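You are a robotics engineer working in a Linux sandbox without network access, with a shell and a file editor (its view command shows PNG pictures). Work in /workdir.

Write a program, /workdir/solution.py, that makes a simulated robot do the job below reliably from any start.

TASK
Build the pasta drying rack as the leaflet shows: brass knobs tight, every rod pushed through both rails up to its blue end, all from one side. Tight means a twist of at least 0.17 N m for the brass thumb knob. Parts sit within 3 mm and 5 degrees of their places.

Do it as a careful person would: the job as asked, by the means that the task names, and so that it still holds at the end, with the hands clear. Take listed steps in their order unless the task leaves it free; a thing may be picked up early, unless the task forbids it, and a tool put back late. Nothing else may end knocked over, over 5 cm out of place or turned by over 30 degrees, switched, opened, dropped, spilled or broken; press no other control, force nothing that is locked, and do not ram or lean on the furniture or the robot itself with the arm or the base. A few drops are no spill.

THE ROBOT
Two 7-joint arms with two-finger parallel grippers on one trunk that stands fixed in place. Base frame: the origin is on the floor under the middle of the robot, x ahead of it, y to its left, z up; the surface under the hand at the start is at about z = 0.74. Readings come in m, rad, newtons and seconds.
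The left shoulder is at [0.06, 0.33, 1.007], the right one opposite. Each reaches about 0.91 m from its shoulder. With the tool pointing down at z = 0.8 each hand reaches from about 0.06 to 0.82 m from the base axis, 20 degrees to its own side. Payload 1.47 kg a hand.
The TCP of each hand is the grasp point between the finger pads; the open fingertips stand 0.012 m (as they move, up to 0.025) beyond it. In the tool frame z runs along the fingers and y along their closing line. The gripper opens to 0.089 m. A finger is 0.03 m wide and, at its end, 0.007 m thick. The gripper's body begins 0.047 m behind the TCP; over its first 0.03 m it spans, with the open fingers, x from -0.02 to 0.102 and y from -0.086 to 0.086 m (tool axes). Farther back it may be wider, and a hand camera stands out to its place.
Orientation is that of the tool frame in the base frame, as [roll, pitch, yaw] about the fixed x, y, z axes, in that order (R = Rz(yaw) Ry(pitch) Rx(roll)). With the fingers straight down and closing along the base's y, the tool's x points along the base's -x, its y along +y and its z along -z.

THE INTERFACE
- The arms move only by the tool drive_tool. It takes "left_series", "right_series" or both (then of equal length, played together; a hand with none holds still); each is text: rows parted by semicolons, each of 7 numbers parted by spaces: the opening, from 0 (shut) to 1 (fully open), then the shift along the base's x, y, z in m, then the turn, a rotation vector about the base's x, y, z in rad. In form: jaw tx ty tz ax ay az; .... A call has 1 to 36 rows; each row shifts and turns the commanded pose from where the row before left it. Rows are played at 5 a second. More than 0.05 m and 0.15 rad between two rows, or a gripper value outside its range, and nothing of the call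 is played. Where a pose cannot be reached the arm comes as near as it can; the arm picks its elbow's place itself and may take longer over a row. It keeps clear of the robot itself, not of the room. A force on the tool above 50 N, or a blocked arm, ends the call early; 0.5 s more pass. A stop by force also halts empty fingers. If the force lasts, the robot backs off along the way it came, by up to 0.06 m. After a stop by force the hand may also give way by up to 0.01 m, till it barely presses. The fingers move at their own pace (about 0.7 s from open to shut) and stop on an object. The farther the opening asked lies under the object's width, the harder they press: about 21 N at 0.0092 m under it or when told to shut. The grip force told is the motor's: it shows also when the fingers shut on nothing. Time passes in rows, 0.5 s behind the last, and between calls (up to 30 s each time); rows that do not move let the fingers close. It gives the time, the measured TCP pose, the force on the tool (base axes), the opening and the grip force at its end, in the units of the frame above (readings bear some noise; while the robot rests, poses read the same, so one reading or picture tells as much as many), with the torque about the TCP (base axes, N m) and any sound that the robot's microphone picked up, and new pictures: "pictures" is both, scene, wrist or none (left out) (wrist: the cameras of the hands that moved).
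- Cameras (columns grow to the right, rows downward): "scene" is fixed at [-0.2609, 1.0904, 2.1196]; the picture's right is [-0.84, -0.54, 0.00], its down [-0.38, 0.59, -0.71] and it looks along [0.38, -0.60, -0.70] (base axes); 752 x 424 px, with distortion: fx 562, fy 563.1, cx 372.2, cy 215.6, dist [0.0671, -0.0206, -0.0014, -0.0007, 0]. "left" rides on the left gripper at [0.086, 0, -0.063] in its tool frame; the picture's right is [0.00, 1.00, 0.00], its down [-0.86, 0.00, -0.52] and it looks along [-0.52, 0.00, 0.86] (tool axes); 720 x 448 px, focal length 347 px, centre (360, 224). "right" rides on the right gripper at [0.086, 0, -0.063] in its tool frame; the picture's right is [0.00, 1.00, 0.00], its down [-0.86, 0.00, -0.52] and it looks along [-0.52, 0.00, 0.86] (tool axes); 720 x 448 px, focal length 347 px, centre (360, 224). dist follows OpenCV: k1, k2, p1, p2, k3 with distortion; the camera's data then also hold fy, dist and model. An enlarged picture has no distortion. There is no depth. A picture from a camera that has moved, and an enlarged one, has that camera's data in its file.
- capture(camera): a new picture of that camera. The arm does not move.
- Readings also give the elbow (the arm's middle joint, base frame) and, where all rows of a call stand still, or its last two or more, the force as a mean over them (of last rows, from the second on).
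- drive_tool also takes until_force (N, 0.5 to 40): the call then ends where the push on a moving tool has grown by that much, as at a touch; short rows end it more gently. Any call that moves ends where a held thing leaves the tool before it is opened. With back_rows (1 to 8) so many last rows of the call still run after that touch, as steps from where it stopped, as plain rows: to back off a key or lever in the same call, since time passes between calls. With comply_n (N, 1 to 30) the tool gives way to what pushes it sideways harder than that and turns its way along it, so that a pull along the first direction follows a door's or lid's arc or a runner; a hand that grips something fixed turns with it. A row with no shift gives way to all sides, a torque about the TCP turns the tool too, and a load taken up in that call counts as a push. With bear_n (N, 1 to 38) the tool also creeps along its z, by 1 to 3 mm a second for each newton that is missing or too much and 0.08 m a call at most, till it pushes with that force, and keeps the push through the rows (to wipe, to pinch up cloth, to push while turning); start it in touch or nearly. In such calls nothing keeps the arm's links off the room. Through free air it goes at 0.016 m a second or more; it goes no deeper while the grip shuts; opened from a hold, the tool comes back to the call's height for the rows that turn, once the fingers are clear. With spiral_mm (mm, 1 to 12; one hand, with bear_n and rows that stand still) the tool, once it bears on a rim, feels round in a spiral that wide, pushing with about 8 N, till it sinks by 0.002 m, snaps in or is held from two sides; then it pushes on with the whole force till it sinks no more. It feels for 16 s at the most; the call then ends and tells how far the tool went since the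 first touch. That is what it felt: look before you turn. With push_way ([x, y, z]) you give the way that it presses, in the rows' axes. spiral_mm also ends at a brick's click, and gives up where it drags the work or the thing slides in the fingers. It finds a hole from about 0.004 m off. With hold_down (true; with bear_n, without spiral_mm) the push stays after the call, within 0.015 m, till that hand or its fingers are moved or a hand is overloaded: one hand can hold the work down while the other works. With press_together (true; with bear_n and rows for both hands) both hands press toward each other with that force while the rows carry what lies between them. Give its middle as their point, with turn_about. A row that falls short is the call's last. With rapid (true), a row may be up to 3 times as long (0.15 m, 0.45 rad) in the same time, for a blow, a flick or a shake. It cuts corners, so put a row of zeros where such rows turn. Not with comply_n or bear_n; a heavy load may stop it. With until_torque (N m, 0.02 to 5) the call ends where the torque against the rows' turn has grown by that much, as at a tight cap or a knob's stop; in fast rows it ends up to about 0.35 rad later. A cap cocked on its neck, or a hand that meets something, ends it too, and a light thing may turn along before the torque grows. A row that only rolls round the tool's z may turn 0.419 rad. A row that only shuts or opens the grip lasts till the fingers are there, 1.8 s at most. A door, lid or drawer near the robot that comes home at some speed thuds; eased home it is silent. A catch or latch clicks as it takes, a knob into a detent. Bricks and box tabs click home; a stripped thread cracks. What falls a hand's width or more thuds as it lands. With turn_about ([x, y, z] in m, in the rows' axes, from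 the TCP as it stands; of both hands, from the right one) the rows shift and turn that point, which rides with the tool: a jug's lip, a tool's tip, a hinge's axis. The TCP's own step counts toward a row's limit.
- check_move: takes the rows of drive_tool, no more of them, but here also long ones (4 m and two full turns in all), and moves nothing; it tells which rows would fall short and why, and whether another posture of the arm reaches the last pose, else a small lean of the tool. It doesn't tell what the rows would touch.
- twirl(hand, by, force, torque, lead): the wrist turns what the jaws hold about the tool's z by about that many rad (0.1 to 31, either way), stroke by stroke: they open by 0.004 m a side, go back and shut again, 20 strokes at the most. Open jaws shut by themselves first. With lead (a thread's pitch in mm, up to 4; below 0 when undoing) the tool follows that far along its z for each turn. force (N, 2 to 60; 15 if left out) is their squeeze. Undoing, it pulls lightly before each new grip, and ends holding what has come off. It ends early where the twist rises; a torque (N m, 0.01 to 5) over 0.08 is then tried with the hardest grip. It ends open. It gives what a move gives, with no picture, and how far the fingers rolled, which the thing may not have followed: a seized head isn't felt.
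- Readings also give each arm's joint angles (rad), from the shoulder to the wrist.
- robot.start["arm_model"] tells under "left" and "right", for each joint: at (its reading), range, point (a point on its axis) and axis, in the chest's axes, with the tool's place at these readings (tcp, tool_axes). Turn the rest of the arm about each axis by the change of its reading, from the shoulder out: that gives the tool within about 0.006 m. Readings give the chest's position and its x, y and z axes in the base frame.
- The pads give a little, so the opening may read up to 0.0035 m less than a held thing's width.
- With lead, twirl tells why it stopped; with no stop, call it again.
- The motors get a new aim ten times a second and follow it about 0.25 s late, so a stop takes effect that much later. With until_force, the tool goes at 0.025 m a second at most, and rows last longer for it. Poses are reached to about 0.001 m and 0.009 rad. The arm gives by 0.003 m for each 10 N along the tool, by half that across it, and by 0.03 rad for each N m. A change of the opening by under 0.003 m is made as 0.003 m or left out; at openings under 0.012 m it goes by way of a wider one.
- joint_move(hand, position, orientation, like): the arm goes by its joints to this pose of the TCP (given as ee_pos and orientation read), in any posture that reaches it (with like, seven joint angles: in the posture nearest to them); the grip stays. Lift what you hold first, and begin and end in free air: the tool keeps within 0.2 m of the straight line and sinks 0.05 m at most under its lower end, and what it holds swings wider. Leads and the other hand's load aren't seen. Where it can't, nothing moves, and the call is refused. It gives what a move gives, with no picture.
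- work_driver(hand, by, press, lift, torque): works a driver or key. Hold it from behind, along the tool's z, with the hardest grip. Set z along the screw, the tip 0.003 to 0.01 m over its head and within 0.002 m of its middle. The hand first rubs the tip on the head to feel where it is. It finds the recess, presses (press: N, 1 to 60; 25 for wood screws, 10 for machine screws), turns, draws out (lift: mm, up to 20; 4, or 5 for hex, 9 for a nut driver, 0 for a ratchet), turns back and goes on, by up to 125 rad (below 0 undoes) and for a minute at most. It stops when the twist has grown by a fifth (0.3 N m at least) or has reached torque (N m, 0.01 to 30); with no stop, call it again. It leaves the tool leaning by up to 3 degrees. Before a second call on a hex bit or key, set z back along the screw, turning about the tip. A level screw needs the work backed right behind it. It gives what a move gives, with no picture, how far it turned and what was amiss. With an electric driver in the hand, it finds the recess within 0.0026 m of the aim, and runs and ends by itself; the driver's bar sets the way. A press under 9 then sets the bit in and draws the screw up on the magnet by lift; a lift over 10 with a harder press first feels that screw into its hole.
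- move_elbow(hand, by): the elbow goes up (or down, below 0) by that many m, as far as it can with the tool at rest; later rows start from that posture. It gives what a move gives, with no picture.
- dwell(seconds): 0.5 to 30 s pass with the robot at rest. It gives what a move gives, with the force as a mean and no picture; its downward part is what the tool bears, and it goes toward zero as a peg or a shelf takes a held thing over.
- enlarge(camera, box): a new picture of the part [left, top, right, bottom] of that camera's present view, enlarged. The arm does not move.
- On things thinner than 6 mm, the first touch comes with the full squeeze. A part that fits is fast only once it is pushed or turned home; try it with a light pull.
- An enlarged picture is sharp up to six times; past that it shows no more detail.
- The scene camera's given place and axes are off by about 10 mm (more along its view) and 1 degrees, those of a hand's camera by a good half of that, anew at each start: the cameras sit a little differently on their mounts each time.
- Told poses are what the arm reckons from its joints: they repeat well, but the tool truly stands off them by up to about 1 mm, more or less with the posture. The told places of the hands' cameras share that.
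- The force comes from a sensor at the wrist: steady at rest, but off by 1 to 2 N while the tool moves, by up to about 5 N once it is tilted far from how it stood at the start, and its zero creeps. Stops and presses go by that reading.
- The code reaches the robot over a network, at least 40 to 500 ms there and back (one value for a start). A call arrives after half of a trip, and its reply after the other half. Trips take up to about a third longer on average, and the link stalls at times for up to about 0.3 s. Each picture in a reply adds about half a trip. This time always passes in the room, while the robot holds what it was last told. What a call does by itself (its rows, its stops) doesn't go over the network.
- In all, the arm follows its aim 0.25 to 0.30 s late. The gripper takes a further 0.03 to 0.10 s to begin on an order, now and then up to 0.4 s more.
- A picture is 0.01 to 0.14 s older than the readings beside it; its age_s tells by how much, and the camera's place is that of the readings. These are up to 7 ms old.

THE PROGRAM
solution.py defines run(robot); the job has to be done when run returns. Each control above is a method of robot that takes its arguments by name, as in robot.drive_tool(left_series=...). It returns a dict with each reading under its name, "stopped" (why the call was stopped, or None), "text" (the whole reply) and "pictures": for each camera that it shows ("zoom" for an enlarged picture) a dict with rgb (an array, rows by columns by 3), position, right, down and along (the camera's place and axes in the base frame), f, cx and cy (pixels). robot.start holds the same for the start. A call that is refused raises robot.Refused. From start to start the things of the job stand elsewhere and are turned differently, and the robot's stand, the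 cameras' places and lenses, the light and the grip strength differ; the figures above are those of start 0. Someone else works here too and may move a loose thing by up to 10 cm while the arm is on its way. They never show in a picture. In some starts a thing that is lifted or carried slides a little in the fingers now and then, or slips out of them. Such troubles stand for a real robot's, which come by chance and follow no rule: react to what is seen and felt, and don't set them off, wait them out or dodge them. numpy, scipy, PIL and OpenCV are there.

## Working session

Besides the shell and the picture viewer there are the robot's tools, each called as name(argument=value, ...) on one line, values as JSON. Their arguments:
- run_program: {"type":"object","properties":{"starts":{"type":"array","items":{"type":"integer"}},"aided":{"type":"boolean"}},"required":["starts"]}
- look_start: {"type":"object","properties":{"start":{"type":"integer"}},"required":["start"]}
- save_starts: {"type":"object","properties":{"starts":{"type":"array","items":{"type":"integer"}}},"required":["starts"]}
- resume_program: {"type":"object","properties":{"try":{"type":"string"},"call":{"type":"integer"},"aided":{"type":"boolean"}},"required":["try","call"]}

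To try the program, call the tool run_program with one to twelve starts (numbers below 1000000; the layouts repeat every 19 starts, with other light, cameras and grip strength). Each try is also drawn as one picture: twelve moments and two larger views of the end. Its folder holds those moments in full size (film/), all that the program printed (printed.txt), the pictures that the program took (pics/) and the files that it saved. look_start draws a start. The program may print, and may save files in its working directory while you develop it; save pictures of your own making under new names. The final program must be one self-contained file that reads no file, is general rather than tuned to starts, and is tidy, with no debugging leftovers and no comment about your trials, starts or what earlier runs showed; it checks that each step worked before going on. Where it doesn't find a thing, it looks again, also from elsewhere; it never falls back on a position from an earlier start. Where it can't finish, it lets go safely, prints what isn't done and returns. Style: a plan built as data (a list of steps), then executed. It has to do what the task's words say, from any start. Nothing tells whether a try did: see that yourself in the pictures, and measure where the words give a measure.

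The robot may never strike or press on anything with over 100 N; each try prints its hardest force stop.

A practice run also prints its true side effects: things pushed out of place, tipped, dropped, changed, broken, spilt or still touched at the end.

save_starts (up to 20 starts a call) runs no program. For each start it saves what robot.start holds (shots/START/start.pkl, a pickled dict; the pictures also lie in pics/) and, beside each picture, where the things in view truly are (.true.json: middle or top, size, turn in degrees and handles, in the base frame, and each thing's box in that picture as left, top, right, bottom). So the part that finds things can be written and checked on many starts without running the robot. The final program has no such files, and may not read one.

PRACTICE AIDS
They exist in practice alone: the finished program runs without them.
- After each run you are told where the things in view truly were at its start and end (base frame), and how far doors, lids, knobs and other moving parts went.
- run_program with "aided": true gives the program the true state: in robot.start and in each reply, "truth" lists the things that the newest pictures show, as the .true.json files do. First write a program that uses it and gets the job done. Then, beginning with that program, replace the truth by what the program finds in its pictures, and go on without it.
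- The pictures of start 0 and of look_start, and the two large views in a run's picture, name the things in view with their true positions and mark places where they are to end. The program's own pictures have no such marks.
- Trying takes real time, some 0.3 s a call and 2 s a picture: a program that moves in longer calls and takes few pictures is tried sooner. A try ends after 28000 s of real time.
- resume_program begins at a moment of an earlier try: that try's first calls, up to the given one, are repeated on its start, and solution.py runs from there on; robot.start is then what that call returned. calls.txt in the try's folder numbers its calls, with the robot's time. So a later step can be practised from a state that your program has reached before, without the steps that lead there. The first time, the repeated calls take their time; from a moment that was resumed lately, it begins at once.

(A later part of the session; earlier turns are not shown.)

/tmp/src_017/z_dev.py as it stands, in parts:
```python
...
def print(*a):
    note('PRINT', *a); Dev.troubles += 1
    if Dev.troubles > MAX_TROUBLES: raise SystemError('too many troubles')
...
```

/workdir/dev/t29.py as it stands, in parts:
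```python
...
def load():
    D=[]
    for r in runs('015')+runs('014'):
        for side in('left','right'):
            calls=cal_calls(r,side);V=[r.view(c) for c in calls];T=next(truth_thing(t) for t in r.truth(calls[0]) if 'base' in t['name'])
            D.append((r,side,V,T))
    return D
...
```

```bash
cd /workdir; cat dev/drops.py dev/fake.py dev/t41.py dev/data.py dev/x_drop.py
```

```text
from data import *
def cases(part=None,only=None):
    for d in sorted(glob.glob(ROOT+'/runs/017_*')):
        R=None
        for k,r in enumerate(pickle.load(open(d+'/records.pkl','rb'))):
            name=f'{d[-2:]}_{k}'
            if part and r['part'] not in part.split(',') or only and name not in only: continue
            R=R or Run(os.path.basename(d))
            for h,m in r['mounts'].items(): R.arms[h].mount=m
            c=types.SimpleNamespace(**r);c.name=name;c.R=R;c.part=PARTS[r['part']]
            c.rack=[Thing(BASE,c.base)]+[Thing(PARTS[n],c.base@seat(PARTS[n],s)@shift(*-(short+THREAD_LENGTH*(n=='knob'))*np.array(PARTS[n].way))) for (n,s),short in c.mounted.items()]
            c.fixtures=[Thing(PARTS[n],p) for n,p in c.fixtures];c.known=[Thing(PARTS[n],p) for n,p in c.before]
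            yield c
CENTRE={'leg':(0,0,-.053),'knob':(0,0,-.007),'rod':(.0975,0,0),'rail':(0,0,0)}
def centre(t): return place(t.pose,CENTRE[t.part.name])
def tilt(t): return np.degrees(np.arccos(np.clip(t.pose[2,0 if t.part is ROD else 2],-1,1)))
def truths(c):
    calls=list(getattr(c,'survey',[]))+list(c.close);T=[]
    for k in calls[::-1]:
        for t in c.R.truth(k):
            if c.part.name in t['name'].split() and all(np.linalg.norm(np.subtract(t['centre'],u['centre']))>.004 for u in T): T.append(t)
    return T
def versus(c,t):
    T=truths(c)
    if not T: return '-'
    u=min(T,key=lambda u:np.linalg.norm(u['centre']-centre(t)));return f"{((u['centre']-centre(t))*1000).round(1)} tilt {tilt(t):.0f}/{u['tilt']}"
# kinematic stand-in for the robot with stubbed vision: checks row limits, reach and the program's logic
import sys,os,pickle,json,types,re,numpy as np
from scipy.spatial.transform import Rotation as Rot
root='/workdir';src=open(root+'/solution.py').read();os.makedirs(f'/tmp/fake{os.getpid()}',exist_ok=True);os.chdir(f'/tmp/fake{os.getpid()}')
def trial(i,hook=None):
    m=types.ModuleType('sol');sys.modules['sol']=m;exec(compile(src,root+'/solution.py','exec'),m.__dict__);G=m.__dict__
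    d=pickle.load(open(f'{root}/shots/{i}/start.pkl','rb'));th={}
    for c in('scene','left','right'):
        for t in json.load(open(f'{root}/shots/{i}/pics/000_{c}.true.json'))['things']: th[t['name'],tuple(t['centre'])]=t
    th=list(th.values());kn=[t for t in th if 'knob' in t['name']]
    for t in kn[:4-len(kn)]: th.append({**t,'centre':[t['centre'][0]-.02,t['centre'][1]+.04,.747]})
    shift,turn,Thing=m.shift,m.turn,m.Thing
    def tt(t):
        n=t['name'];P=shift(*t['centre'])
        if 'base' in n: return Thing(m.BASE,P@shift(z=.014)@turn(z=(t['yaw']+180)%180-90))
        if 'leg' in n: return Thing(m.LEG,P@shift(z=.053)@turn(z=t['yaw']))
        if 'rail' in n: return Thing(m.RAIL,P@turn(z=t['yaw']+90))
        if 'knob' in n: return Thing(m.KNOB,P@shift(z=.007))
        if 'rod' in n: return Thing(m.ROD,P@turn(z=(t['yaw']+90)%180)@shift(x=-.0975))
    T=[x for x in map(tt,th) if x]
    if hook: hook(m,T)
    m._fit=lambda *a:(np.eye(4),.9);m._cal=lambda *a:.9;m._find=lambda part,v,o,c,*a:[t for t in T if t.part is part][:c]
    m.spots=lambda *a:[(.8,next(t.pose for t in T if t.part is m.BASE))]
    m.bare_table=lambda v,o:np.float32(np.minimum(m.clearance(m.GRID[:,:,None]+(0,0,.745),0,o),np.minimum(m.GRID[...,0]-.33,.85-m.GRID[...,0])).clip(0));m.Dev.x=float(os.environ.get('X',0))
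    class F:
        Refused=KeyError
        def __init__(s):
            s.P={h:G['frame'](Rot.from_euler('xyz',d[h+'_orientation']).as_matrix(),d[h+'_ee_pos']) for h in('left','right')};s.gap={'left':.0889,'right':.0889};s.t=0;s.shut=0;s.start=s.rep(['left','right']);s.B=None
        def rep(s,pics=()):
            r={'time':round(s.t,1),'text':'time','stopped':None,'chest position':[0,0,1.007],'truth':[],'pictures':{}}
            for h,P in s.P.items():
                r[h+'_ee_pos']=P[:3,3].copy();r[h+'_orientation']=Rot.from_matrix(P[:3,:3]).as_euler('xyz');r[h+'_finger_gap']=s.gap[h];r[h+'_joint angles']=np.zeros(7);r[h+'_contact_force']=np.zeros(3)
                C=P@G['CAMERA_MOUNT']
                if h in pics: r['pictures'][h]=dict(rgb=np.zeros((448,720,3)),f=347,cx=360,cy=224,position=C[:3,3],right=C[:3,0],down=C[:3,1],along=C[:3,2])
            return r
        def drive_tool(s,pictures,**kw):
            h='left' if 'left_series' in kw else 'right';rows=[np.array(r.split(),float) for r in kw[h+'_series'].split(';')];assert len(rows)<=36
            a=m.Dev.builder.arms[h];cut=0
            if 'until_force' in kw and len(rows)>5: cut=(0 if a.load.part is m.ROD else 2) if a.load else (3 if 'tighten' in m.Dev.step else 5)
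            stop=cut>0
            for r in rows[:-cut] if stop else rows:
                w=np.linalg.norm(r[4:]);assert np.linalg.norm(r[1:4])<=.05 and (w<=.15 or w<=.419 and not r[1:4].any()),r
                s.P[h]=G['frame'](Rot.from_rotvec(r[4:]).as_matrix()@s.P[h][:3,:3],s.P[h][:3,3]+r[1:4]);s.t+=.2
                b=m.Dev.builder;a=b.arms[h]
                if a.stretch(s.P[h])>.645: m.note('STRETCH',a.stretch(s.P[h]),s.P[h][:3,3])
                if abs(a.roll(s.P[h]))>150 and s.t>8: m.note('ROLL',a.roll(s.P[h]))
                if s.P[h][2,3]>1.16: m.note('HIGH',s.P[h][:3,3])
                if r[0]==0 and not s.shut: s.gap[h]=s.gap[h]-.010
                elif r[0]>0: s.gap[h]=r[0]*.0889
                s.shut=r[0]==0
            s.t+=.6;r=s.rep([h] if pictures!='none' else [])
            if stop: r['stopped']='touch'
            return r
        def joint_move(s,hand,position,orientation,like): s.P[hand]=G['frame'](Rot.from_euler('xyz',orientation).as_matrix(),position);s.t+=3;return s.rep()
        def twirl(s,**kw): s.t+=30;r=s.rep();r['stopped']='torque';return r
        def check_move(s,**kw): return {'text':''}
        def enlarge(s,camera,box): r=s.rep([camera]);r['pictures']={'zoom':r['pictures'][camera]};return r
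    G['run'](F());m.Dev.out.close()
    return open('out.txt').read()
if __name__=='__main__':
  for i in map(int,sys.argv[2:]):
    o=trial(i).split('\n')
    print('#####',i);print('\n'.join(l[:200] for l in o if re.search(sys.argv[1],l)))
import sys,time,re,numpy as np,collections
sys.path.insert(0,'/workdir/dev');import fake
kinds=sys.argv[1].split(',');res=collections.Counter()
for i in map(int,sys.argv[2:]):
    def hook(m,T):
        rng=np.random.default_rng(i);m.TIME_LIMIT=1e9;m.MAX_TROUBLES=1e9
        def x(b):
            loose=list(b.loose)
            for kind in kinds*3:
                part={'leg':m.LEG,'rail':m.RAIL,'rim':m.KNOB,'flip':m.KNOB,'rod':m.ROD,'flipbase':m.KNOB,'upbase':m.KNOB}[kind]
                order=[m.LEG,m.RAIL,m.KNOB,m.ROD];k=order.index(part)
                b.loose=[t for t in loose if order.index(t.part)>k]
                slots={m.LEG:m.CORNERS,m.RAIL:[-1,1],m.KNOB:m.CORNERS,m.ROD:list(m.HOLES)}
                n=rng.integers(len(slots[part]));slot=slots[part][n]
                b.mounted={(p,s):0. for p in order[:k] for s in slots[p]};b.mounted.update({(part,s):0. for s in slots[part][:n]})
                rest={'leg':m.LYING,'rail':m.RAIL.rests[1][1][0],'rim':m.ON_RIM,'flip':m.FLIPPED,'flipbase':m.FLIPPED,'upbase':m.shift(z=.014),'rod':m.ROD.rests[1][1][0]@m.shift(x=-.1)}[kind]
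                while 1:
                    p=b.middle+(rng.uniform(-.15,.2),rng.uniform(.1,.5)*(-1 if part is m.ROD else 1),0)
                    if 'base' in kind: p=m.place(b.base,(rng.uniform(-.13,.13),rng.uniform(-.09,.09),0))
                    t=m.Thing(part,m.shift(*p)@m.turn(z=rng.uniform(0,360)*(1 if part is not m.RAIL else .15)-27)@rest);S=m.part_spheres(t)
                    if m.clearance(S[:,:3],S[:,3],b.obstacles()[int('base' in kind):])>.003 and S[:,0].min()>.33: break
                b.loose.append(t);b.bare=m.bare_table([],b.obstacles());m.note('CASE',kind,slot,t.middle().round(2),t.pose[:2,2].round(1) if part is not m.ROD else t.pose[:2,0].round(1));t0=time.time();b.tried=[]
                try: b.mount(part,slot);res[kind,'ok']+=1
                except m.Mishap as e: m.note('FAIL',e);b.let_go();res[kind,'fail']+=1
                m.note('TIME',round(time.time()-t0))
                b.finish()
        m.PLAN=m.PLAN[:7]+[('x',x)]
    o=fake.trial(i,hook).split('\n');print('####',i);print('\n'.join(l[:170] for l in o if re.search('CASE|FAIL|hold |STRETCH|ROLL|HIGH|Error|line |TIME [1-9][0-9]',l)))
print(sorted(res.items()))
import sys,os,pickle,json,glob,types,numpy as np,cv2
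from PIL import Image
ROOT='/workdir'
def load_src(files='a_geometry b_arm b_shapes c_parts d_eyes'):
    m=types.ModuleType('sol');sys.modules['sol']=m
    for f in files.split(): exec(compile(open(f'{ROOT}/src/{f}.py').read(),f'{ROOT}/src/{f}.py','exec'),m.__dict__)
    return m
sol=load_src(os.environ.get('SRC','a_geometry b_arm b_shapes c_parts d_eyes'));globals().update({k:v for k,v in sol.__dict__.items() if not k.startswith('__')})
np.set_printoptions(precision=4,suppress=True,linewidth=200)
S13=[1,3,4,6,8,9,11,12,13,14,15,18]
class FArm:
    def __init__(s,side): s.side=side;s.mount=CAMERA_MOUNT;s.gap=.0889;s.table_chroma=None
    def reading(s,n): return s.gap
def truth_thing(t):
    n=t['name'];P=shift(*t['centre'])
    if 'base' in n: return Thing(BASE,P@shift(z=.014)@turn(z=(t['yaw']+180)%180-90))
    if 'leg' in n and t['tilt']<5: return Thing(LEG,P@shift(z=.053)@turn(z=t['yaw']))
    if 'rail' in n and t['tilt']<5: return Thing(RAIL,P@turn(z=t['yaw']+90))
    if 'knob' in n and t['tilt']<5: return Thing(KNOB,P@shift(z=.007))
    if 'rod' in n: return Thing(ROD,P@turn(z=(t['yaw']+90)%180)@shift(x=-.0975))
class Shot:
    def view(s):
        s.arm.gap=s.gap;s.rgb=np.array(Image.open(s.file).convert('RGB'));return View({**s.pic,'rgb':s.rgb},s.arm)
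    def things(s,part=None): return [x for x in map(truth_thing,s.truth) if x and part in(None,x.part)]
def shots(run):
    d=f'{ROOT}/runs/{run}';log=pickle.load(open(d+'/log.pkl','rb'));arms={h:FArm(h) for h in('left','right')}
    files=sorted(f for f in glob.glob(d+'/pics/*.png') if 'scene' not in f);out=[]
    for i,l in enumerate(log):
        r=l['reply']
        for cam in sorted(c for c in r.get('pictures') or {} if c!='scene'):
            s=Shot();s.file=files[len(out)];assert cam in s.file,(cam,s.file);s.pic=r['pictures'][cam];s.i=i
            if cam=='zoom':
                p=[o for o in out if not o.zoom][-1];s.side,s.gap,s.tag,s.truth,s.load,s.reply=p.side,p.gap,p.tag,p.truth,p.load,p.reply
            else: s.side,s.gap,s.tag,s.truth,s.load,s.reply=cam,r[cam+'_finger_gap'],l.get('tag') or l['name'],r.get('truth') or [],l.get('load'),r
            s.zoom=cam=='zoom';s.arm=arms[s.side];out.append(s)
    if os.path.exists(d+'/mounts.pkl'):
        for h,m in pickle.load(open(d+'/mounts.pkl','rb')).items(): arms[h].mount=m
    return out,arms
def draw(view,things,others=(),scale=2,box=None,dot=2,rgb=None):
    im=cv2.resize(np.clip(view.image if rgb is None else rgb,0,255).astype('u1'),None,fx=scale,fy=scale,interpolation=cv2.INTER_CUBIC)
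    for t in things:
        e=view.edges_of(t,[o for o in [*things,*others] if o is not t])
        for u in view.project(e[:,:3]):
            cv2.circle(im,tuple(int(v) for v in((u+.5)*scale-.5)*16),dot*16,(255,0,255),-1,cv2.LINE_AA,4)
    if box is not None:
        px=view.project(box);c=((px.min(0)+px.max(0))/2*scale).astype(int);h=max(int(np.ptp(px,axis=0).max()*scale*.6),30)
        im=cv2.getRectSubPix(im,(2*h,2*h),(float(np.clip(c[0],0,im.shape[1]-1)),float(np.clip(c[1],0,im.shape[0]-1))))
    return im
def sheet(ims,cols=3,w=600,h=None,labels=None,out='/tmp/m.png'):
    h=h or int(w*ims[0].shape[0]/ims[0].shape[1]);W=np.zeros((h*((len(ims)+cols-1)//cols),w*cols,3),'u1')
    for k,im in enumerate(ims):
        s=min(w/im.shape[1],h/im.shape[0]);im=cv2.resize(im,(int(im.shape[1]*s),int(im.shape[0]*s)),interpolation=cv2.INTER_AREA if s<1 else cv2.INTER_CUBIC)
        if im.ndim==2: im=np.dstack([im]*3)
        if labels: cv2.putText(im,str(labels[k]),(3,14),0,.5,(255,255,0),1,cv2.LINE_AA)
        W[h*(k//cols):h*(k//cols)+im.shape[0],w*(k%cols):w*(k%cols)+im.shape[1]]=im
    Image.fromarray(W).save(out)
def six(P): return np.r_[origin(P)*1000,np.degrees(rotation_vector(P))]
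from itertools import product
cube=np.array(list(product((-1,1),repeat=3)))
def delta(A,B): return np.r_[(origin(B)-origin(A))*1000,np.degrees(rotation_vector(B@inverse(A)))]
import replay
PARTS={p.name:p for p in(BASE,STAND,CRADLE,LEG,RAIL,KNOB,ROD)}
class Run:
    def __init__(s,name):
        s.name=name;s.d=f'{ROOT}/runs/{name}';s.log=[l for l in replay.pictures(s.d) if 'refused' not in l];s.fits=[types.SimpleNamespace(**f) for f in pickle.load(open(s.d+'/fits.pkl','rb'))];s.arms={h:FArm(h) for h in('left','right')}
        for f in s.fits:
            f.run=s;f.things=[Thing(PARTS[n],p) for n,p in f.things];f.others=[Thing(PARTS[n],p) for n,p in f.others];f.part=f.things[0].part;s.arms[f.views[0][1]].mount=f.mount
        for h in('left','right'):
            for i,l in enumerate(s.log[1:],1):
                if h in (l['reply'].get('pictures') or {}): s.view(i).tint;break
    def view(s,call,side=None,gap=None):
        r=replay.load(s.log[call]['reply']);cam=list(r['pictures'])[0];side=side or (cam if cam!='zoom' else s.log[call]['kw']['camera']);a=s.arms[side]
        a.gap=gap if gap is not None else s.log[call-(cam=='zoom')]['reply'][side+'_finger_gap'];v=View(r['pictures'][cam],a);v.rgb=r['pictures'][cam]['rgb'];return v
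    def views(s,f): return [s.view(*v) for v in f.views]
    def truth(s,call):
        while s.log[call]['name']=='enlarge' or not s.log[call]['reply'].get('pictures'): call-=1
        return s.log[call]['reply'].get('truth') or []
    def error(s,call,thing):
        c=place(thing.pose,{LEG:(0,0,-.053),KNOB:(0,0,-.007),ROD:(.0975,0,0),RAIL:(0,0,0),BASE:(0,0,-.014)}[thing.part])
        t=min((t for t in s.truth(call) if thing.part.name in t['name']),key=lambda t:np.linalg.norm(t['centre']-c),default=None)
        return None if t is None or np.linalg.norm(t['centre']-c)>.02 else (t['centre']-c)*1000
def moved(f): return [Thing(t.part,f.motion@t.pose) for t in f.things]
def runs(batch): return [Run(os.path.basename(d)) for d in sorted(glob.glob(f'{ROOT}/runs/{batch}_*')) if os.path.exists(d+'/fits.pkl')]

# ---- forced drops
TIME_LIMIT = 1250; MAX_TROUBLES = 99
Dev.drop = None; Dev.only = None; Dev.avoid = []; Dev.records = []
_play = Arm.play
def _p(arm, poses, openings=None, pictures="none", **options):
    if Dev.drop is not None and arm.load and len(poses) > 1:
        if Dev.drop < len(poses):
            k = max(int(Dev.drop), 0); Dev.drop = None; w = float(arm.reading('finger_gap')) + 0.006; arm.load = None
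            note('   DROP at', origin(poses[k]).round(3), 'row', k, 'of', len(poses))
            poses = poses[:k + 4]; _play(arm, poses, [0] * k + [w] * (len(poses) - k)); raise Slip('forced')
        Dev.drop -= len(poses)
    return _play(arm, poses, openings, pictures, **options)
Arm.play = _p
_ph = Builder.plan_hold
def _q(b, things, job):
    if job not in b.mounted and len(things) > 1:
        things = [t for t in things if distance(shift(*t.middle()), shift(*Dev.only)) < .03] if Dev.only is not None else [t for t in things if all(np.linalg.norm(t.middle() - a) > .03 for a in Dev.avoid)]
    return _ph(b, things, job)
Builder.plan_hold = _q
def once(b, step, *d, tries=2):
    Dev.step = step.__name__ + ' ' + ' '.join(str(getattr(x, 'name', x)) for x in d); note('===', Dev.step, 't', Dev.robot.time, 'call', Dev.robot.calls); Dev.robot.save(); b.tried = []
    for k in range(tries):
        try:
            if k: survey1(b)
            step(b, *d); return True
        except (Mishap, b.robot.Refused) as m:
            note('PRINT Trouble', m); b.let_go()
    return False
def survey1(b):
    first = Dev.robot.calls; twist = (0, 35, -35)[b.surveys % 3]; b.surveys += 1
    views = b.find_rack(b.arms['right']) + [b.look_at(b.arms[side], b.middle + (x, y, 0), roll + twist, 25, 0.42) for side, x, y, roll in SURVEY_VIEWS]
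    old, b.loose = b.loose, []
    for part in (ROD, LEG, RAIL, KNOB):
        keep = [t for t in old if t.part is part]
        if part is getattr(Dev, 'kind', None) or not keep: b.loose += find(part, views, b.obstacles(), part.count - sum(j[0] is part for j in b.mounted))
        else: b.loose += keep
    b.bare = bare_table(views, b.obstacles())
    return views, [t for l in Dev.robot.log[first:] for t in l['reply'].get('truth') or []]
def closeups(b, at, part):
    arm = b.arms['left' if at[1] > b.middle[1] else 'right']; out = []
    for roll in (-70, 0, 70):
        v = b.look_at(arm, at, roll, 25, 0.19 if part is KNOB else 0.25); out.append(v.call)
        if part is KNOB: out.append(arm.zoom(v, at + 0.022 * CUBE).call)
    return out
def record(b, **kw):
    Dev.records.append(dict(kw, mounts={h: a.mount for h, a in b.arms.items()}, base=b.base, mounted={(j[0].name, j[1]): s for j, s in b.mounted.items()}, fixtures=[(t.part.name, t.pose) for t in b.fixtures], avoid=list(Dev.avoid)))
    pickle.dump(Dev.records, open('records.pkl', 'wb'))
def drop(b, part, slot):
    Dev.kind = part; Dev.only = None; job = part, slot
    hold = b.plan_hold([t for t in b.loose if t.part is part], job)
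    try:
        Dev.drop = Dev.rng.uniform(1, 20); b.pick(hold); b.line_up(hold, job); Dev.drop = 0; hold.arm.play([hold.arm.aim] * 3)
    except Slip: pass
    finally: Dev.drop = None
    b.let_go(); before = [(t.part.name, t.pose) for t in b.loose]
    known = [t.middle() for t in b.loose + b.rack() if t.part is part] + Dev.avoid
    views, T = survey1(b)
    new = [t for t in T if part.name in t['name'].split() and all(np.linalg.norm(t['centre'] - k) > .016 for k in known)]
    note('   FELL', part.name, [(t['centre'], t['yaw'], t['tilt']) for t in new[:1] + new[-1:]])
    at = np.array(new[-1]['centre']) if new else None
    record(b, what='drop', part=part.name, before=before, survey=[v.call for v in views], truth=new[-1] if new else None, close=closeups(b, at, part) if new else [])
    if new:
        Dev.avoid.append(at)
        if part is not KNOB and any(t.part is part and np.linalg.norm(t.middle() - at) < .02 for t in b.loose):
            Dev.only = at
            if once(b, Builder.mount, part, slot, tries=1): Dev.avoid.pop()
            Dev.only = None
def lay(b, thing, rest, then=None):
    up = shift(z=.003 * (rest is FLIPPED)); picks = b.grips(Thing(KNOB, up @ thing.pose), b.obstacles(thing)); options = []
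    for pose in b.stopovers(thing):
        if abs(pose[2, 2] - rest[2, 2]) < .1:
            G = b.grips(Thing(KNOB, pose), b.obstacles(thing)); more = min((c for k, (c, p) in G.items() if then is None or k[1] is KNOB.grasps[then]), default=99)
            options += [(c + picks[k][0] + more, k, p) for k, (c, p) in G.items() if k in picks]
    if not options: raise Mishap('no way to lay')
    c, k, p = min(options, key=lambda o: o[0]); thing.pose = inverse(up) @ picks[k][1]
    h = Hold(*k, thing, stopover=p); _hold(b, h, [], (KNOB, 0))
    b.inspect(thing, b.approach(h), np.array(RESTING)); thing.pose = up @ thing.pose; b.grip(h); b.loose.remove(thing); h.arm.go(LIFT @ h.arm.aim, step=0.015)
    b.put_down(h.arm, p)
    thing = Thing(KNOB, shift(z=-.004) @ p); before = [(t.part.name, t.pose) for t in b.loose]; b.loose.append(thing)
    record(b, what='laid', part='knob', before=before, pose=thing.pose, close=closeups(b, thing.middle(), KNOB))
    note('   LAID', _true(thing)); return thing
def flip(b, slot):
    Dev.kind = KNOB
    thing = min((t for t in b.loose if t.part is KNOB and all(np.linalg.norm(t.middle() - a) > .03 for a in Dev.avoid)), key=lambda t: abs(t.pose[0, 3] - .5))
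    thing.pose = shift(*thing.middle()[:2], TABLE_TOP + .014)
    thing = lay(b, lay(b, thing, ON_RIM, 15), FLIPPED)
    if slot is None: lay(b, lay(b, thing, ON_RIM, 13), np.eye(4))
    else:
        Dev.only = thing.middle()
        try: b.mount(KNOB, slot)
        finally: Dev.only = None
def experiment(b):
    x = next(t['centre'][0] for t in Dev.robot.start['truth'] + Dev.robot.truth if 'base' in t['name']) if Dev.robot.truth else Dev.x
    Dev.rng = np.random.default_rng(int(Dev.robot.start['left_ee_pos'][1] * 1e4)); M = Builder.mount
    if round(x * 1000) % 2:
        steps = [(flip, None), (M, LEG, CORNERS[0]), (drop, LEG, CORNERS[1]), (drop, LEG, CORNERS[2]), (drop, LEG, CORNERS[3]), (drop, RAIL, -1), (drop, RAIL, 1)]
    else:
        steps = [(M, LEG, c) for c in CORNERS] + [(M, RAIL, -1), (M, RAIL, 1), (flip, CORNERS[Dev.rng.integers(4)])] + [(drop, KNOB, c) for c in CORNERS[:3]] + [(drop, ROD, h) for h in (3, 2, 1, 0)]
    for s in steps:
        if s[0] is drop and s[1] is RAIL and sum(j[0] is LEG for j in b.mounted) < 4: b.no_rails = True
        once(b, *s, tries=2 if s[0] is M else 1)
_mount = Builder.mount
def _m(b, part, slot):
    if part is RAIL and getattr(b, 'no_rails', 0): raise Mishap('legs missing')
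    return _mount(b, part, slot)
_m.__name__ = 'mount'; Builder.mount = _m
PLAN = PLAN[:7] + [('x', experiment), PLAN[-1]]
```

```bash
cd /workdir; ls runs | tail -40 | tr '\n' ' '; echo; grep -h "push \|press " runs/017_*/out.txt | grep -v hardest | awk '{print $1,$2,$3, ($1=="push" ? ($0 ~ /touch/ ? "touch":"free") : $4" "$5)}' | sort | uniq -c | sort -k2,3 | head -60; grep -h "rod" runs/017_start67/out.txt | grep -v "hardest\|TRUTH" | cut -c1-170 | head -70
```

```text
013_start1 013_start11 013_start12 013_start13 013_start14 013_start15 013_start18 013_start3 013_start4 013_start6 013_start8 013_start9 014_start21 014_start29 014_start34 015_start40 015_start41 015_start42 015_start43 015_start44 015_start45 015_start46 015_start47 015_start48 015_start49 015_start50 015_start51 016_start49 017_start57 017_start58 017_start59 017_start60 017_start61 017_start62 017_start63 017_start64 017_start65 017_start66 017_start67 017_start70 
      1 press rod 23.4 -> -10.1
      1 press rod 23.9 -> -9.5
      1 press rod 25.5 -> -9.6
      1 press rod 30.1 -> -11.5
      1 press rod 30.2 -> -3.2
      1 press rod 33.7 -> -9.8
      1 push leg MISSED free
      6 push leg home free
     27 push leg home touch
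      1 push rail home free
      2 push rail MISSED touch
     10 push rail home touch
      6 push rod home free
   find rod 7 of 7 11s [[0.609, -0.331, 0.759], [0.569, -0.331, 0.759], [0.654, -0.333, 0.759], [0.696, -0.332, 0.759], [0.526, -0.332, 0.759], [0.485, -0.333, 0.759], [0
=== drop rod 3 t 587.2 call 251
   c254 inspect rod 0.87 [ 3.4 -0.8  0.1 -0.  -0.3  0.3] true [ 0.1 -3.  -0.6] tilt 90
   find rod 7 of 7 9s [[0.61, -0.331, 0.759], [0.654, -0.331, 0.759], [0.525, -0.332, 0.76], [0.696, -0.332, 0.758], [0.485, -0.332, 0.759], [0.559, -0.299, 0.758], [0.56
   FELL rod [([0.56, -0.303, 0.765], -2.0, 89), ([0.56, -0.303, 0.765], -2.0, 89)]
=== mount rod 3 t 668.9 call 284
   c286 inspect rod 0.87 [ 2.1 -0.6  0.1 -0.  -0.4 -0.1] true [ 0.4 -2.9 -0.3] tilt 90
   c292 sight_load rod 0.94 [-0.7  0.   1.2  0.  -0.2  0.6] true [ 0.9 -2.3 -1.3] tilt 90
   push rod home [-22.8   0.2  -0.6   0.    0.    0.4] free [-0.4 -0.1 -0.5]
   c297 measure rod 0.87 [-2.8 -0.8 -0.8  0.  -0.4  0.1] true [ 1.5 -0.3 -2.2] tilt 90
   press rod 25.5 -> -9.6
=== drop rod 2 t 708.3 call 301
   c303 inspect rod 0.88 [ 3.2 -0.3  0.1 -0.  -0.4  0.1] true [ 0.2 -3.2 -0.5] tilt 90
   c309 sight_load rod 0.95 [-1.1  0.   1.6 -0.   0.1 -0.7] true [ 0.2 -2.1 -1. ] tilt 90
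   find rod 6 of 6 10s [[0.653, -0.332, 0.76], [0.485, -0.331, 0.759], [0.612, -0.271, 0.759], [0.696, -0.332, 0.759], [0.539, -0.3, 0.758], [0.525, -0.331, 0.76]]
   FELL rod [([0.54, -0.303, 0.765], 5.0, 89), ([0.614, -0.278, 0.76], 44.0, 96)]
=== mount rod 2 t 798.4 call 338
   c340 inspect rod 0.74 [-1.5 -1.7  0.  -0.  -0.  -3. ] true [-1.1 -0.5  1.2] tilt 96
   c349 inspect rod 0.92 [ 5.5  2.3  0.  -0.  -0.5 -0.2] true [2.8 1.  0.4] tilt 89
   c355 sight_load rod 0.90 [-1.1  0.   2.   0.   0.3  0.1] true [ 0.8 -2.7 -1.8] tilt 90
   push rod home [-22.4   0.1   0.1  -0.2   0.1  -0.2] free [-0.6 -0.1 -1.5]
   c360 measure rod 0.89 [-7.8 -1.3 -0.7  0.  -0.   0. ] true [ 1.5 -0.3 -2. ] tilt 90
   press rod 30.2 -> -3.2
=== drop rod 1 t 863.4 call 364
   c366 inspect rod 0.86 [ 3.4 -1.9  0.1 -0.  -0.5  0.5] true [-0.5 -3.5 -0.4] tilt 90
   find rod 5 of 5 10s [[0.653, -0.332, 0.759], [0.696, -0.332, 0.759], [0.484, -0.332, 0.759], [0.539, -0.298, 0.76], [0.525, -0.332, 0.759]]
   FELL rod [([0.485, -0.337, 0.759], 0.0, 90), ([0.485, -0.337, 0.759], 0.0, 90)]
=== mount rod 1 t 935.6 call 395
   c397 inspect rod 0.84 [ 4.3 -1.5  0.1 -0.  -0.6  0. ] true [-0.3 -3.8  0.1] tilt 90
   c403 sight_load rod 0.93 [-1.2 -0.   1.9 -0.   0.3 -0.7] true [ 0.4 -3.2 -1.3] tilt 90
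   push rod home [-22.2  -0.3  -0.2   0.1  -0.2   0.1] free [-0.1 -0.2 -1.9]
   c408 measure rod 0.91 [-7.9 -1.2 -0.6  0.  -0.2  0.2] true [ 1.3  0.1 -2.2] tilt 90
   press rod 30.1 -> -11.5
PRINT Trouble the rod does not go home
=== drop rod 0 t 981.9 call 414
   c416 inspect rod 0.81 [ 3.5 -0.4  0.1 -0.  -0.  -0. ] true [ 0.1 -2.7  0.2] tilt 90
   find rod 4 of 4 11s [[0.539, -0.299, 0.759], [0.526, -0.331, 0.759], [0.686, -0.332, 0.759], [0.696, -0.332, 0.759]]
   FELL rod [([0.564, -0.031, 0.905], -6.0, 90), ([0.564, -0.031, 0.905], -6.0, 90)]
```

```bash
cd /workdir; cat > dev/t42.py <<'E'
import pickle,glob,numpy as np,collections
np.set_printoptions(precision=2,suppress=True,linewidth=200)
S=collections.defaultdict(list)
for d in sorted(glob.glob('runs/017_*')+glob.glob('runs/015_*')):
    try: L=pickle.load(open(d+'/log.pkl','rb'))
    except: continue
    for l in L[1:]:
        r=l['reply'];kw=l.get('kw',{})
        h='left' if 'left_series' in kw else 'right' if 'right_series' in kw else None
        if h and r: S[d[5:8],' '.join(str(l.get('tag')).split()[:2]),h].append(r[h+'_joint angles'])
for k,v in sorted(S.items()):
    v=np.array(v)
    if len(v)>30: print(k,len(v),'j1',np.percentile(v[:,0],[0,5,50,95,100]),'j3',np.percentile(v[:,2],[0,50,100]),'j5',np.percentile(v[:,4],[0,5,50,95,100]))
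print([ (j['range']) for j in L[0]['reply']['arm_model']['left']['joints']] if 'joints' in L[0]['reply']['arm_model']['left'] else L[0]['reply']['arm_model']['left'])
E
python3 dev/t42.py
```

```text
('015', 'calibrate left', 'left') 120 j1 [0.13 0.23 0.6  0.87 0.93] j3 [-0.22  0.13  0.56] j5 [-0.52 -0.49 -0.09  0.37  0.42]
('015', 'calibrate right', 'right') 120 j1 [0.13 0.21 0.59 0.87 0.92] j3 [-0.36  0.1   0.41] j5 [-0.52 -0.51 -0.05  0.3   0.4 ]
('015', 'draw_in', 'left') 31 j1 [-0.08  0.07  0.6   0.76  0.84] j3 [-0.28 -0.2  -0.03] j5 [-0.18 -0.17 -0.03  0.15  0.15]
('015', 'mount knob', 'left') 599 j1 [-2.45 -0.6   0.33  1.87  2.93] j3 [-2.74 -0.04  2.32] j5 [-2.04 -1.13  0.    0.73  1.18]
('015', 'mount knob', 'right') 66 j1 [-0.19 -0.15  0.63  1.45  1.62] j3 [-0.86 -0.46  0.41] j5 [-0.69 -0.67 -0.29  0.16  0.29]
('015', 'mount leg', 'left') 782 j1 [-2.05 -0.91  0.3   0.72  0.94] j3 [-0.97  0.06  2.28] j5 [-0.69 -0.51 -0.01  0.54  0.89]
('015', 'mount leg', 'right') 80 j1 [-1.93 -1.31 -0.37  0.58  0.7 ] j3 [-0.64  0.35  1.51] j5 [-0.55 -0.42  0.2   0.64  0.81]
('015', 'mount rail', 'left') 564 j1 [-2.57 -1.98  0.43  1.29  1.94] j3 [-1.64 -0.1   2.57] j5 [-0.87 -0.5   0.18  0.7   0.96]
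('015', 'mount rail', 'right') 56 j1 [0.18 0.18 0.53 0.71 0.85] j3 [-0.7  -0.11  0.19] j5 [-0.45 -0.44 -0.16  0.15  0.24]
('015', 'mount rod', 'left') 52 j1 [-2.   -1.66 -0.4   0.02  0.21] j3 [-0.23  0.22  1.82] j5 [-0.81 -0.41  0.09  0.67  0.67]
('015', 'mount rod', 'right') 1216 j1 [-0.34 -0.24  0.14  1.94  2.55] j3 [-2.31 -0.04  0.59] j5 [-0.65 -0.21  0.62  0.96  1.57]
('015', 'survey', 'left') 120 j1 [0.04 0.12 0.69 0.89 0.97] j3 [-1.15 -0.49  0.21] j5 [-0.48 -0.45 -0.25  0.45  0.49]
('015', 'survey', 'right') 84 j1 [0.13 0.24 0.41 0.8  0.85] j3 [-0.51 -0.21  0.26] j5 [-0.45 -0.45 -0.24 -0.01  0.  ]
('015', 'tighten (-1,', 'left') 476 j1 [-1.55 -1.33  0.23  0.96  1.34] j3 [-0.47  0.43  2.37] j5 [-1.06 -0.52  0.01  0.61  1.11]
('015', 'tighten (-1,', 'right') 35 j1 [0.57 0.6  0.97 1.66 1.71] j3 [-0.99 -0.64 -0.3 ] j5 [-0.7  -0.66 -0.45 -0.15 -0.05]
('015', 'tighten (1,', 'left') 212 j1 [-2.13 -0.36  0.44  0.9   2.16] j3 [-2.67 -0.07  2.4 ] j5 [-1.17 -0.94  0.03  0.68  0.75]
('015', 'tighten (1,', 'right') 250 j1 [0.32 0.49 0.73 2.51 2.76] j3 [-2.35 -0.71  0.24] j5 [-0.99 -0.78  0.33  0.83  0.89]
('017', 'calibrate left', 'left') 120 j1 [0.18 0.21 0.63 0.86 0.95] j3 [-0.25  0.14  0.69] j5 [-0.52 -0.51 -0.11  0.38  0.44]
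('017', 'calibrate right', 'right') 120 j1 [0.14 0.2  0.58 0.86 0.92] j3 [-0.35  0.07  0.48] j5 [-0.52 -0.51 -0.05  0.34  0.47]
('017', 'drop knob', 'left') 349 j1 [-2.72 -1.92  0.05  1.51  3.06] j3 [-2.86  0.07  2.57] j5 [-2.91 -0.87  0.01  0.7   0.95]
('017', 'drop knob', 'right') 113 j1 [-2.41 -0.31  0.32  0.78  0.9 ] j3 [-0.78 -0.07  2.49] j5 [-0.76 -0.52 -0.19  0.13  0.27]
('017', 'drop leg', 'left') 426 j1 [-2.44 -1.23 -0.07  0.83  2.27] j3 [-2.5   0.17  2.43] j5 [-0.81 -0.56  0.01  0.57  0.98]
('017', 'drop leg', 'right') 154 j1 [-1.38 -0.63  0.15  1.02  1.32] j3 [-1.07  0.01  1.53] j5 [-0.6  -0.54 -0.02  0.42  0.6 ]
('017', 'drop rail', 'left') 306 j1 [-2.53 -0.91  0.38  1.68  2.17] j3 [-1.66 -0.11  2.55] j5 [-0.85 -0.74 -0.15  0.61  1.06]
('017', 'drop rail', 'right') 105 j1 [-1.48 -0.96  0.12  1.35  1.9 ] j3 [-1.22  0.23  1.63] j5 [-0.62 -0.57 -0.02  0.51  0.56]
('017', 'drop rod', 'left') 274 j1 [-1.71 -1.09 -0.24  0.61  1.1 ] j3 [-1.18  0.21  1.88] j5 [-0.82 -0.48  0.11  0.57  0.74]
('017', 'drop rod', 'right') 508 j1 [-1.21 -0.57  0.16  1.25  2.4 ] j3 [-2.71 -0.23  1.64] j5 [-0.74 -0.53  0.33  1.17  1.48]
('017', 'flip (-1,', 'left') 65 j1 [-2.52 -2.24 -0.55  2.15  2.24] j3 [-2.58  0.87  2.54] j5 [-1.26 -1.04 -0.39  0.55  0.71]
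('017', 'flip None', 'left') 60 j1 [-1.94 -1.93  0.46  1.43  1.95] j3 [-2.45  0.08  2.55] j5 [-1.3  -1.19  0.14  1.13  1.3 ]
('017', 'flip None', 'right') 67 j1 [-1.99 -1.9   0.48  2.41  2.79] j3 [-2.27  0.18  2.39] j5 [-2.08 -2.06 -0.43  0.51  0.74]
('017', 'mount leg', 'left') 447 j1 [-2.86 -1.78  0.37  0.83  0.96] j3 [-0.87  0.    2.77] j5 [-2.56 -0.88 -0.01  0.32  0.67]
('017', 'mount rail', 'left') 228 j1 [-0.45  0.01  0.82  1.58  2.08] j3 [-2.63 -0.38  1.05] j5 [-0.65 -0.18  0.2   0.96  1.1 ]
('017', 'mount rod', 'right') 128 j1 [-0.44 -0.42  0.47  1.14  1.42] j3 [-1.45 -0.56  0.37] j5 [-0.52 -0.13  0.7   1.19  1.24]
('017', 'survey', 'left') 120 j1 [0.05 0.12 0.72 0.92 1.03] j3 [-1.26 -0.49  0.2 ] j5 [-0.49 -0.47 -0.3   0.4   0.51]
('017', 'survey', 'right') 84 j1 [-0.16  0.19  0.41  0.81  0.85] j3 [-0.52 -0.22  0.38] j5 [-0.45 -0.44 -0.26 -0.02  0.  ]
{'at': [1.03568, -0.48538, -0.38066, 2.09492, -0.17453, 1.50255, -2.43386], 'range': [[-3.05433, 3.05433], [-2.02458, 2.05949], [-3.05433, 3.05433], [-0.05236, 3.15905], [-3.05433, 3.05433], [-1.65806, 3.10669], [-3.05433, 3.05433]], 'point': [[0.06, 0.33, 0.0], [0.06, 0.33, 0.0], [-0.0097, 0.4476, 0.2592], [0.0291, 0.4204, 0.2819], [0.3015, 0.2053, 0.3349], [0.3015, 0.2053, 0.3349], [0.3593, 0.1558, 0.2379]], 'axis': [[0.0, 0.0, -1.0], [0.8602, 0.5099, 0.0], [0.2379, -0.4013, -0.8845], [0.631, 0.7561, -0.1734], [-0.7583, 0.6484, 0.0677], [0.6499, 0.7601, -0.0001], [-0.0003, 0.0004, 1.0]], 'slides': [False, False, False, False, False, False, False], 'tcp': [0.3593, 0.1558, 0.0881], 'tool_axes': [[-1.0, -0.0003, -0.0003], [-0.0003, 1.0, -0.0004], [0.0003, -0.0004, -1.0]]}
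```

```bash
cd /workdir; grep -A2 "push \(leg\|rail\) .*free" runs/017_*/out.txt | grep -v "hardest\|TRUTH" | cut -c10-190; grep -h "push \(leg\|rail\) home.*touch" runs/017_*/out.txt | cut -c1-150 | head -40; sed -n '/mount rod 3/,/drop rod 2/p' runs/017_start67/out.txt | cut -c1-220
```

```text
start58/out.txt:   push leg home [ 1.  -2.  -2.   0.3  0.3 -0.5] free [-0.9 -2.2  7.6]
start58/out.txt-   c130 track_rack base 0.90 [ 0.  -0.3 -0.   0.1 -0.1 -0. ] true [2.1 0.8 0. ] tilt 0
start58/out.txt-   c130 measure leg 0.95 [-0.2  0.5  2.3 -0.1  0.2  0.2] true [ 2.4  0.1 -0.4] tilt 0

start59/out.txt:   push leg home [-0.1  0.6 -1.  -0.1  0.1 -0.1] free [-0.7  1.1  2.7]
start59/out.txt-   c55 track_rack base 0.95 [ 0.8  0.3 -0.8  0.   0.  -0.1] true [-1.2 -1.1  0.8] tilt 0
start59/out.txt-   c55 measure leg 0.85 [ 0.4  0.3  2.2  0.3  0.1 -0.1] true [-1.2 -0.8 -1.3] tilt 0

start60/out.txt:   push leg home [-0.2  0.3 -2.1 -0.1 -0.1 -0.3] free [-0.8  0.4  2.9]
start60/out.txt-   c79 track_rack base 0.94 [ 0.5  0.2 -1.4 -0.  -0.  -0.1] true [-1.1 -2.9  1.4] tilt 0
start60/out.txt-   c79 measure leg 0.82 [ 0.5 -0.2  3.5 -0.4 -0.  -0.1] true [-1.2 -1.8 -1.5] tilt 0

start60/out.txt:   push leg MISSED [ 0.7  1.1 16.1  0.1 -0.4  0.4] free [-1.2  1.8  7.9]
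start60/out.txt-   c126 sight_load leg 0.51 LOW [-0.2 -0.7 -0.3  0.3 -4.1  0. ] true [-6.7 -3.1  1.5] tilt 13
start60/out.txt-PRINT Trouble the leg sits badly in the fingers

start61/out.txt:   push leg home [-0.4  0.2 -1.7  0.   0.1  0.1] free [-0.6  0.4  4.3]
start61/out.txt-   c88 track_rack base 0.92 [-0.8  0.2 -0.8 -0.  -0.1 -0.1] true [ 2.6 -0.   0.8] tilt 0
start61/out.txt-   c88 measure leg 0.87 [ 0.8 -0.3  0.2  0.2 -0.   0. ] true [ 1.8 -0.1  1.5] tilt 0

start63/out.txt:   push rail home [-0.6  0.3 -5.  -0.1  0.5 -0. ] free [0.1 0.4 0.7]
start63/out.txt-   c109 track_rack base 0.97 [-1.1  0.6 -1.  -0.   0.  -0. ] true [-0.6  1.1  1. ] tilt 0
start63/out.txt-   c109 measure rail 0.30 LOW [ 0.   0.6 -9.1 -0.1  0.   0.1] true [ 24.2   4.9 -29.9] tilt 36

start66/out.txt:   push leg home [-0.4 -0.1 -1.8 -0.  -0.   0. ] free [-0.2  0.7  2.9]
start66/out.txt-   c81 track_rack base 0.91 [ 0.4 -0.2 -0.4 -0.   0.1 -0. ] true [-1.6 -0.9  0.4] tilt 0
start66/out.txt-   c81 measure leg 0.84 [ 0.1  0.2 -1.5  0.6  0.1 -0.2] true [-2.6 -2.1  3.3] tilt 0

start67/out.txt:   push leg home [-0.2  0.7 -1.3 -0.2  0.2  0.1] free [-0.9  1.1  3.5]
start67/out.txt-   c64 track_rack base 0.94 [ 0.3 -0.1 -0.6 -0.  -0.   0.1] true [-1.8 -2.6  0.6] tilt 0
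start67/out.txt-   c64 measure leg 0.83 [ 0.3 -0.4  3.1 -0.  -0.2 -0.1] true [-2.7 -2.3 -1.8] tilt 0
   push leg home [-0.4 -0.1 -0.1 -0.1 -0.  -0.1] touch [-0.3  0.   0.1]
   push leg home [-0.4 -0.1  1.   0.1 -0.2 -0. ] touch [-0.1  0.3  0.4]
   push leg home [ 0.   0.4  0.2 -0.2 -0.  -0. ] touch [-0.1  0.1  0.2]
   push leg home [ 0.2  0.2  0.2 -0.  -0.   0.2] touch [ 0.  -0.1 -0.2]
   push rail home [ 0.3 -0.9  0.6  0.  -0.3  0.2] touch [-0.2  0.   0.7]
   push rail home [ 0.2 -0.1  0.3 -0.2 -0.2 -0.2] touch [-0.3  0.1  0.6]
   push leg home [ 0.1  0.  -0.2 -0.4 -0.   0.2] touch [ 0.  -0.1  0.4]
   push leg home [ 0.1 -0.1  1.   0.1  0.3  0.1] touch [ 0.3 -0.1  0.4]
   push leg home [-0.4 -0.3  0.3 -0.  -0.3 -0.3] touch [0.2 0.2 0.2]
   push leg home [ 0.  -0.5  0.8 -0.1 -0.4  0.1] touch [ 0.4 -0.2 -0.9]
   push rail home [-0.4  0.6  0.1  0.3  0.3 -0.2] touch [-0.2 -0.1 -0.6]
   push rail home [ 0.   0.1  0.8  0.1 -0.3 -0.3] touch [ 0.3  0.  -0.5]
   push leg home [-0.6  0.3  0.4  0.1  0.2  0. ] touch [ 0.6 -0.4  0.2]
   push leg home [-0.4  0.6 -1.6 -0.2  0.2 -0. ] touch [-0.1 -0.4  0.3]
   push leg home [-0.4  0.3 -0.  -0.2 -0.1  0.2] touch [-0.4  0.   0.4]
   push leg home [ 0.  -0.6  0.7  0.2 -0.2 -0. ] touch [-0.4 -0.2  0.7]
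   push leg home [-0.7 -0.1  0.2  0.1 -0.2  0. ] touch [-0.5  0.3  0.4]
   push rail home [-0.3  0.6 -0.7 -0.2  0.3  0.1] touch [-0.5 -0.2  0.3]
   push rail home [-0.9  0.5 -0.6 -0.2  0.1  0.2] touch [-0.4  0.  -0.1]
   push leg home [-0.1  0.5  0.2  0.   0.   0.2] touch [-0.1  0.   0.5]
   push leg home [-0.5  0.1 -0.   0.1 -0.  -0.1] touch [0.1 0.1 0.1]
   push leg home [-0.4  0.1  0.1 -0.   0.   0.3] touch [ 0.  -0.3  0.3]
   push leg home [-0.3  0.2  1.3 -0.2 -0.1  0.1] touch [-0.2 -0.6  0.4]
   push leg home [-1.2  0.7 -0.7 -0.1 -0.2 -0.1] touch [0.  0.2 0.3]
   push leg home [ 0.1  0.1  0.2 -0.   0.1  0. ] touch [ 0.   0.1 -0.2]
   push leg home [-0.4 -0.2  1.3  0.1 -0.2 -0.1] touch [0.1 0.2 0.4]
   push leg home [-0.2  0.5  0.5 -0.3 -0.2  0.1] touch [0.1 0.1 0.2]
   push rail home [-0.3  0.   0.7 -0.1 -0.3 -0.1] touch [0.1 0.1 1.2]
   push rail home [-0.1  0.5  0.7  0.1 -0.4  0.1] touch [-0.1  0.5  0.6]
   push leg home [-1.8  0.5  2.  -0.4 -0.9  0.4] touch [ 0.6 -0.1  0.4]
   push leg home [ 0.2  0.9  0.4 -0.3 -0.2  0.1] touch [0.2 0.1 0.3]
   push leg home [-0.4 -0.1 -0.3  0.3  0.  -0. ] touch [0.4 0.2 0.3]
   push leg home [-0.3 -0.3  0.2  0.1 -0.2 -0.4] touch [0.2 0.1 0.7]
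   push leg home [-0.2  0.7  0.5 -0.2  0.1 -0.2] touch [-0.3 -0.8  0.1]
   push rail home [ 0.1  0.2  0.4 -0.2 -0.3 -0.3] touch [0.1 0.  0.6]
   push rail home [-0.7  0.1  0.2  0.  -0.  -0.1] touch [0.1 0.  0. ]
   push leg home [ 0.7  0.  -0.8 -0.2  0.1  0.3] touch [-0.5  0.2  0.7]
=== mount rod 3 t 668.9 call 284
   hold right [ 0.569 -0.331  0.759] grasp 0 lean [25.  0.] [25. -3.] roll -78 -115 stretch 0.48 0.49
     call 285 t 674.3  ['stops so far: 2, the hardest at 54 N']
     call 286 t 675.4  ['stops so far: 2, the hardest at 54 N']
   c286 inspect rod 0.87 [ 2.1 -0.6  0.1 -0.  -0.4 -0.1] true [ 0.4 -2.9 -0.3] tilt 90
     call 287 t 678.3  ['stops so far: 2, the hardest at 54 N']
     call 288 t 679.4  ['stops so far: 2, the hardest at 54 N']
     call 289 t 680.9  ['stops so far: 2, the hardest at 54 N']
     call 290 t 682.1  ['stops so far: 2, the hardest at 54 N']
     call 291 t 683.2  ['stops so far: 2, the hardest at 54 N']
   c292 sight_load rod 0.94 [-0.7  0.   1.2  0.  -0.2  0.6] true [ 0.9 -2.3 -1.3] tilt 90
   c292 track_rack base 0.88 [ 0.3  0.6  2.2  0.4  0.  -0.1] true [ 1.4 -1.7 -2.2] tilt 0
   c292 sight_seat rail 0.84 [ 0.  -1.   0.9 -0.   0.   0. ] true 
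     call 293 t 685.0  ['stops so far: 2, the hardest at 54 N']
     call 294 t 696.0  ['stops so far: 2, the hardest at 54 N']
   push rod home [-22.8   0.2  -0.6   0.    0.    0.4] free [-0.4 -0.1 -0.5]
     call 295 t 697.0  ['stops so far: 2, the hardest at 54 N']
     call 296 t 698.3  ['stops so far: 2, the hardest at 54 N']
     call 297 t 699.3  ['stops so far: 2, the hardest at 54 N']
   c297 track_rack base 0.96 [-0.5  0.5  1.2  0.4  0.1  0.1] true [ 1.9 -2.2 -1.2] tilt 0
   c297 sight_seat rail 0.78 [ 0.  -0.4  1.3  0.  -0.  -0.1] true 
   c297 measure rod 0.87 [-2.8 -0.8 -0.8  0.  -0.4  0.1] true [ 1.5 -0.3 -2.2] tilt 90
     call 298 t 700.8  ['stops so far: 2, the hardest at 54 N']
     call 299 t 702.2  ['stops so far: 2, the hardest at 54 N']
     call 300 t 707.2  ['stops so far: 2, the hardest at 54 N']
     call 301 t 708.3  ['stops so far: 2, the hardest at 54 N']
   press rod 25.5 -> -9.6
=== drop rod 2 t 708.3 call 301
```

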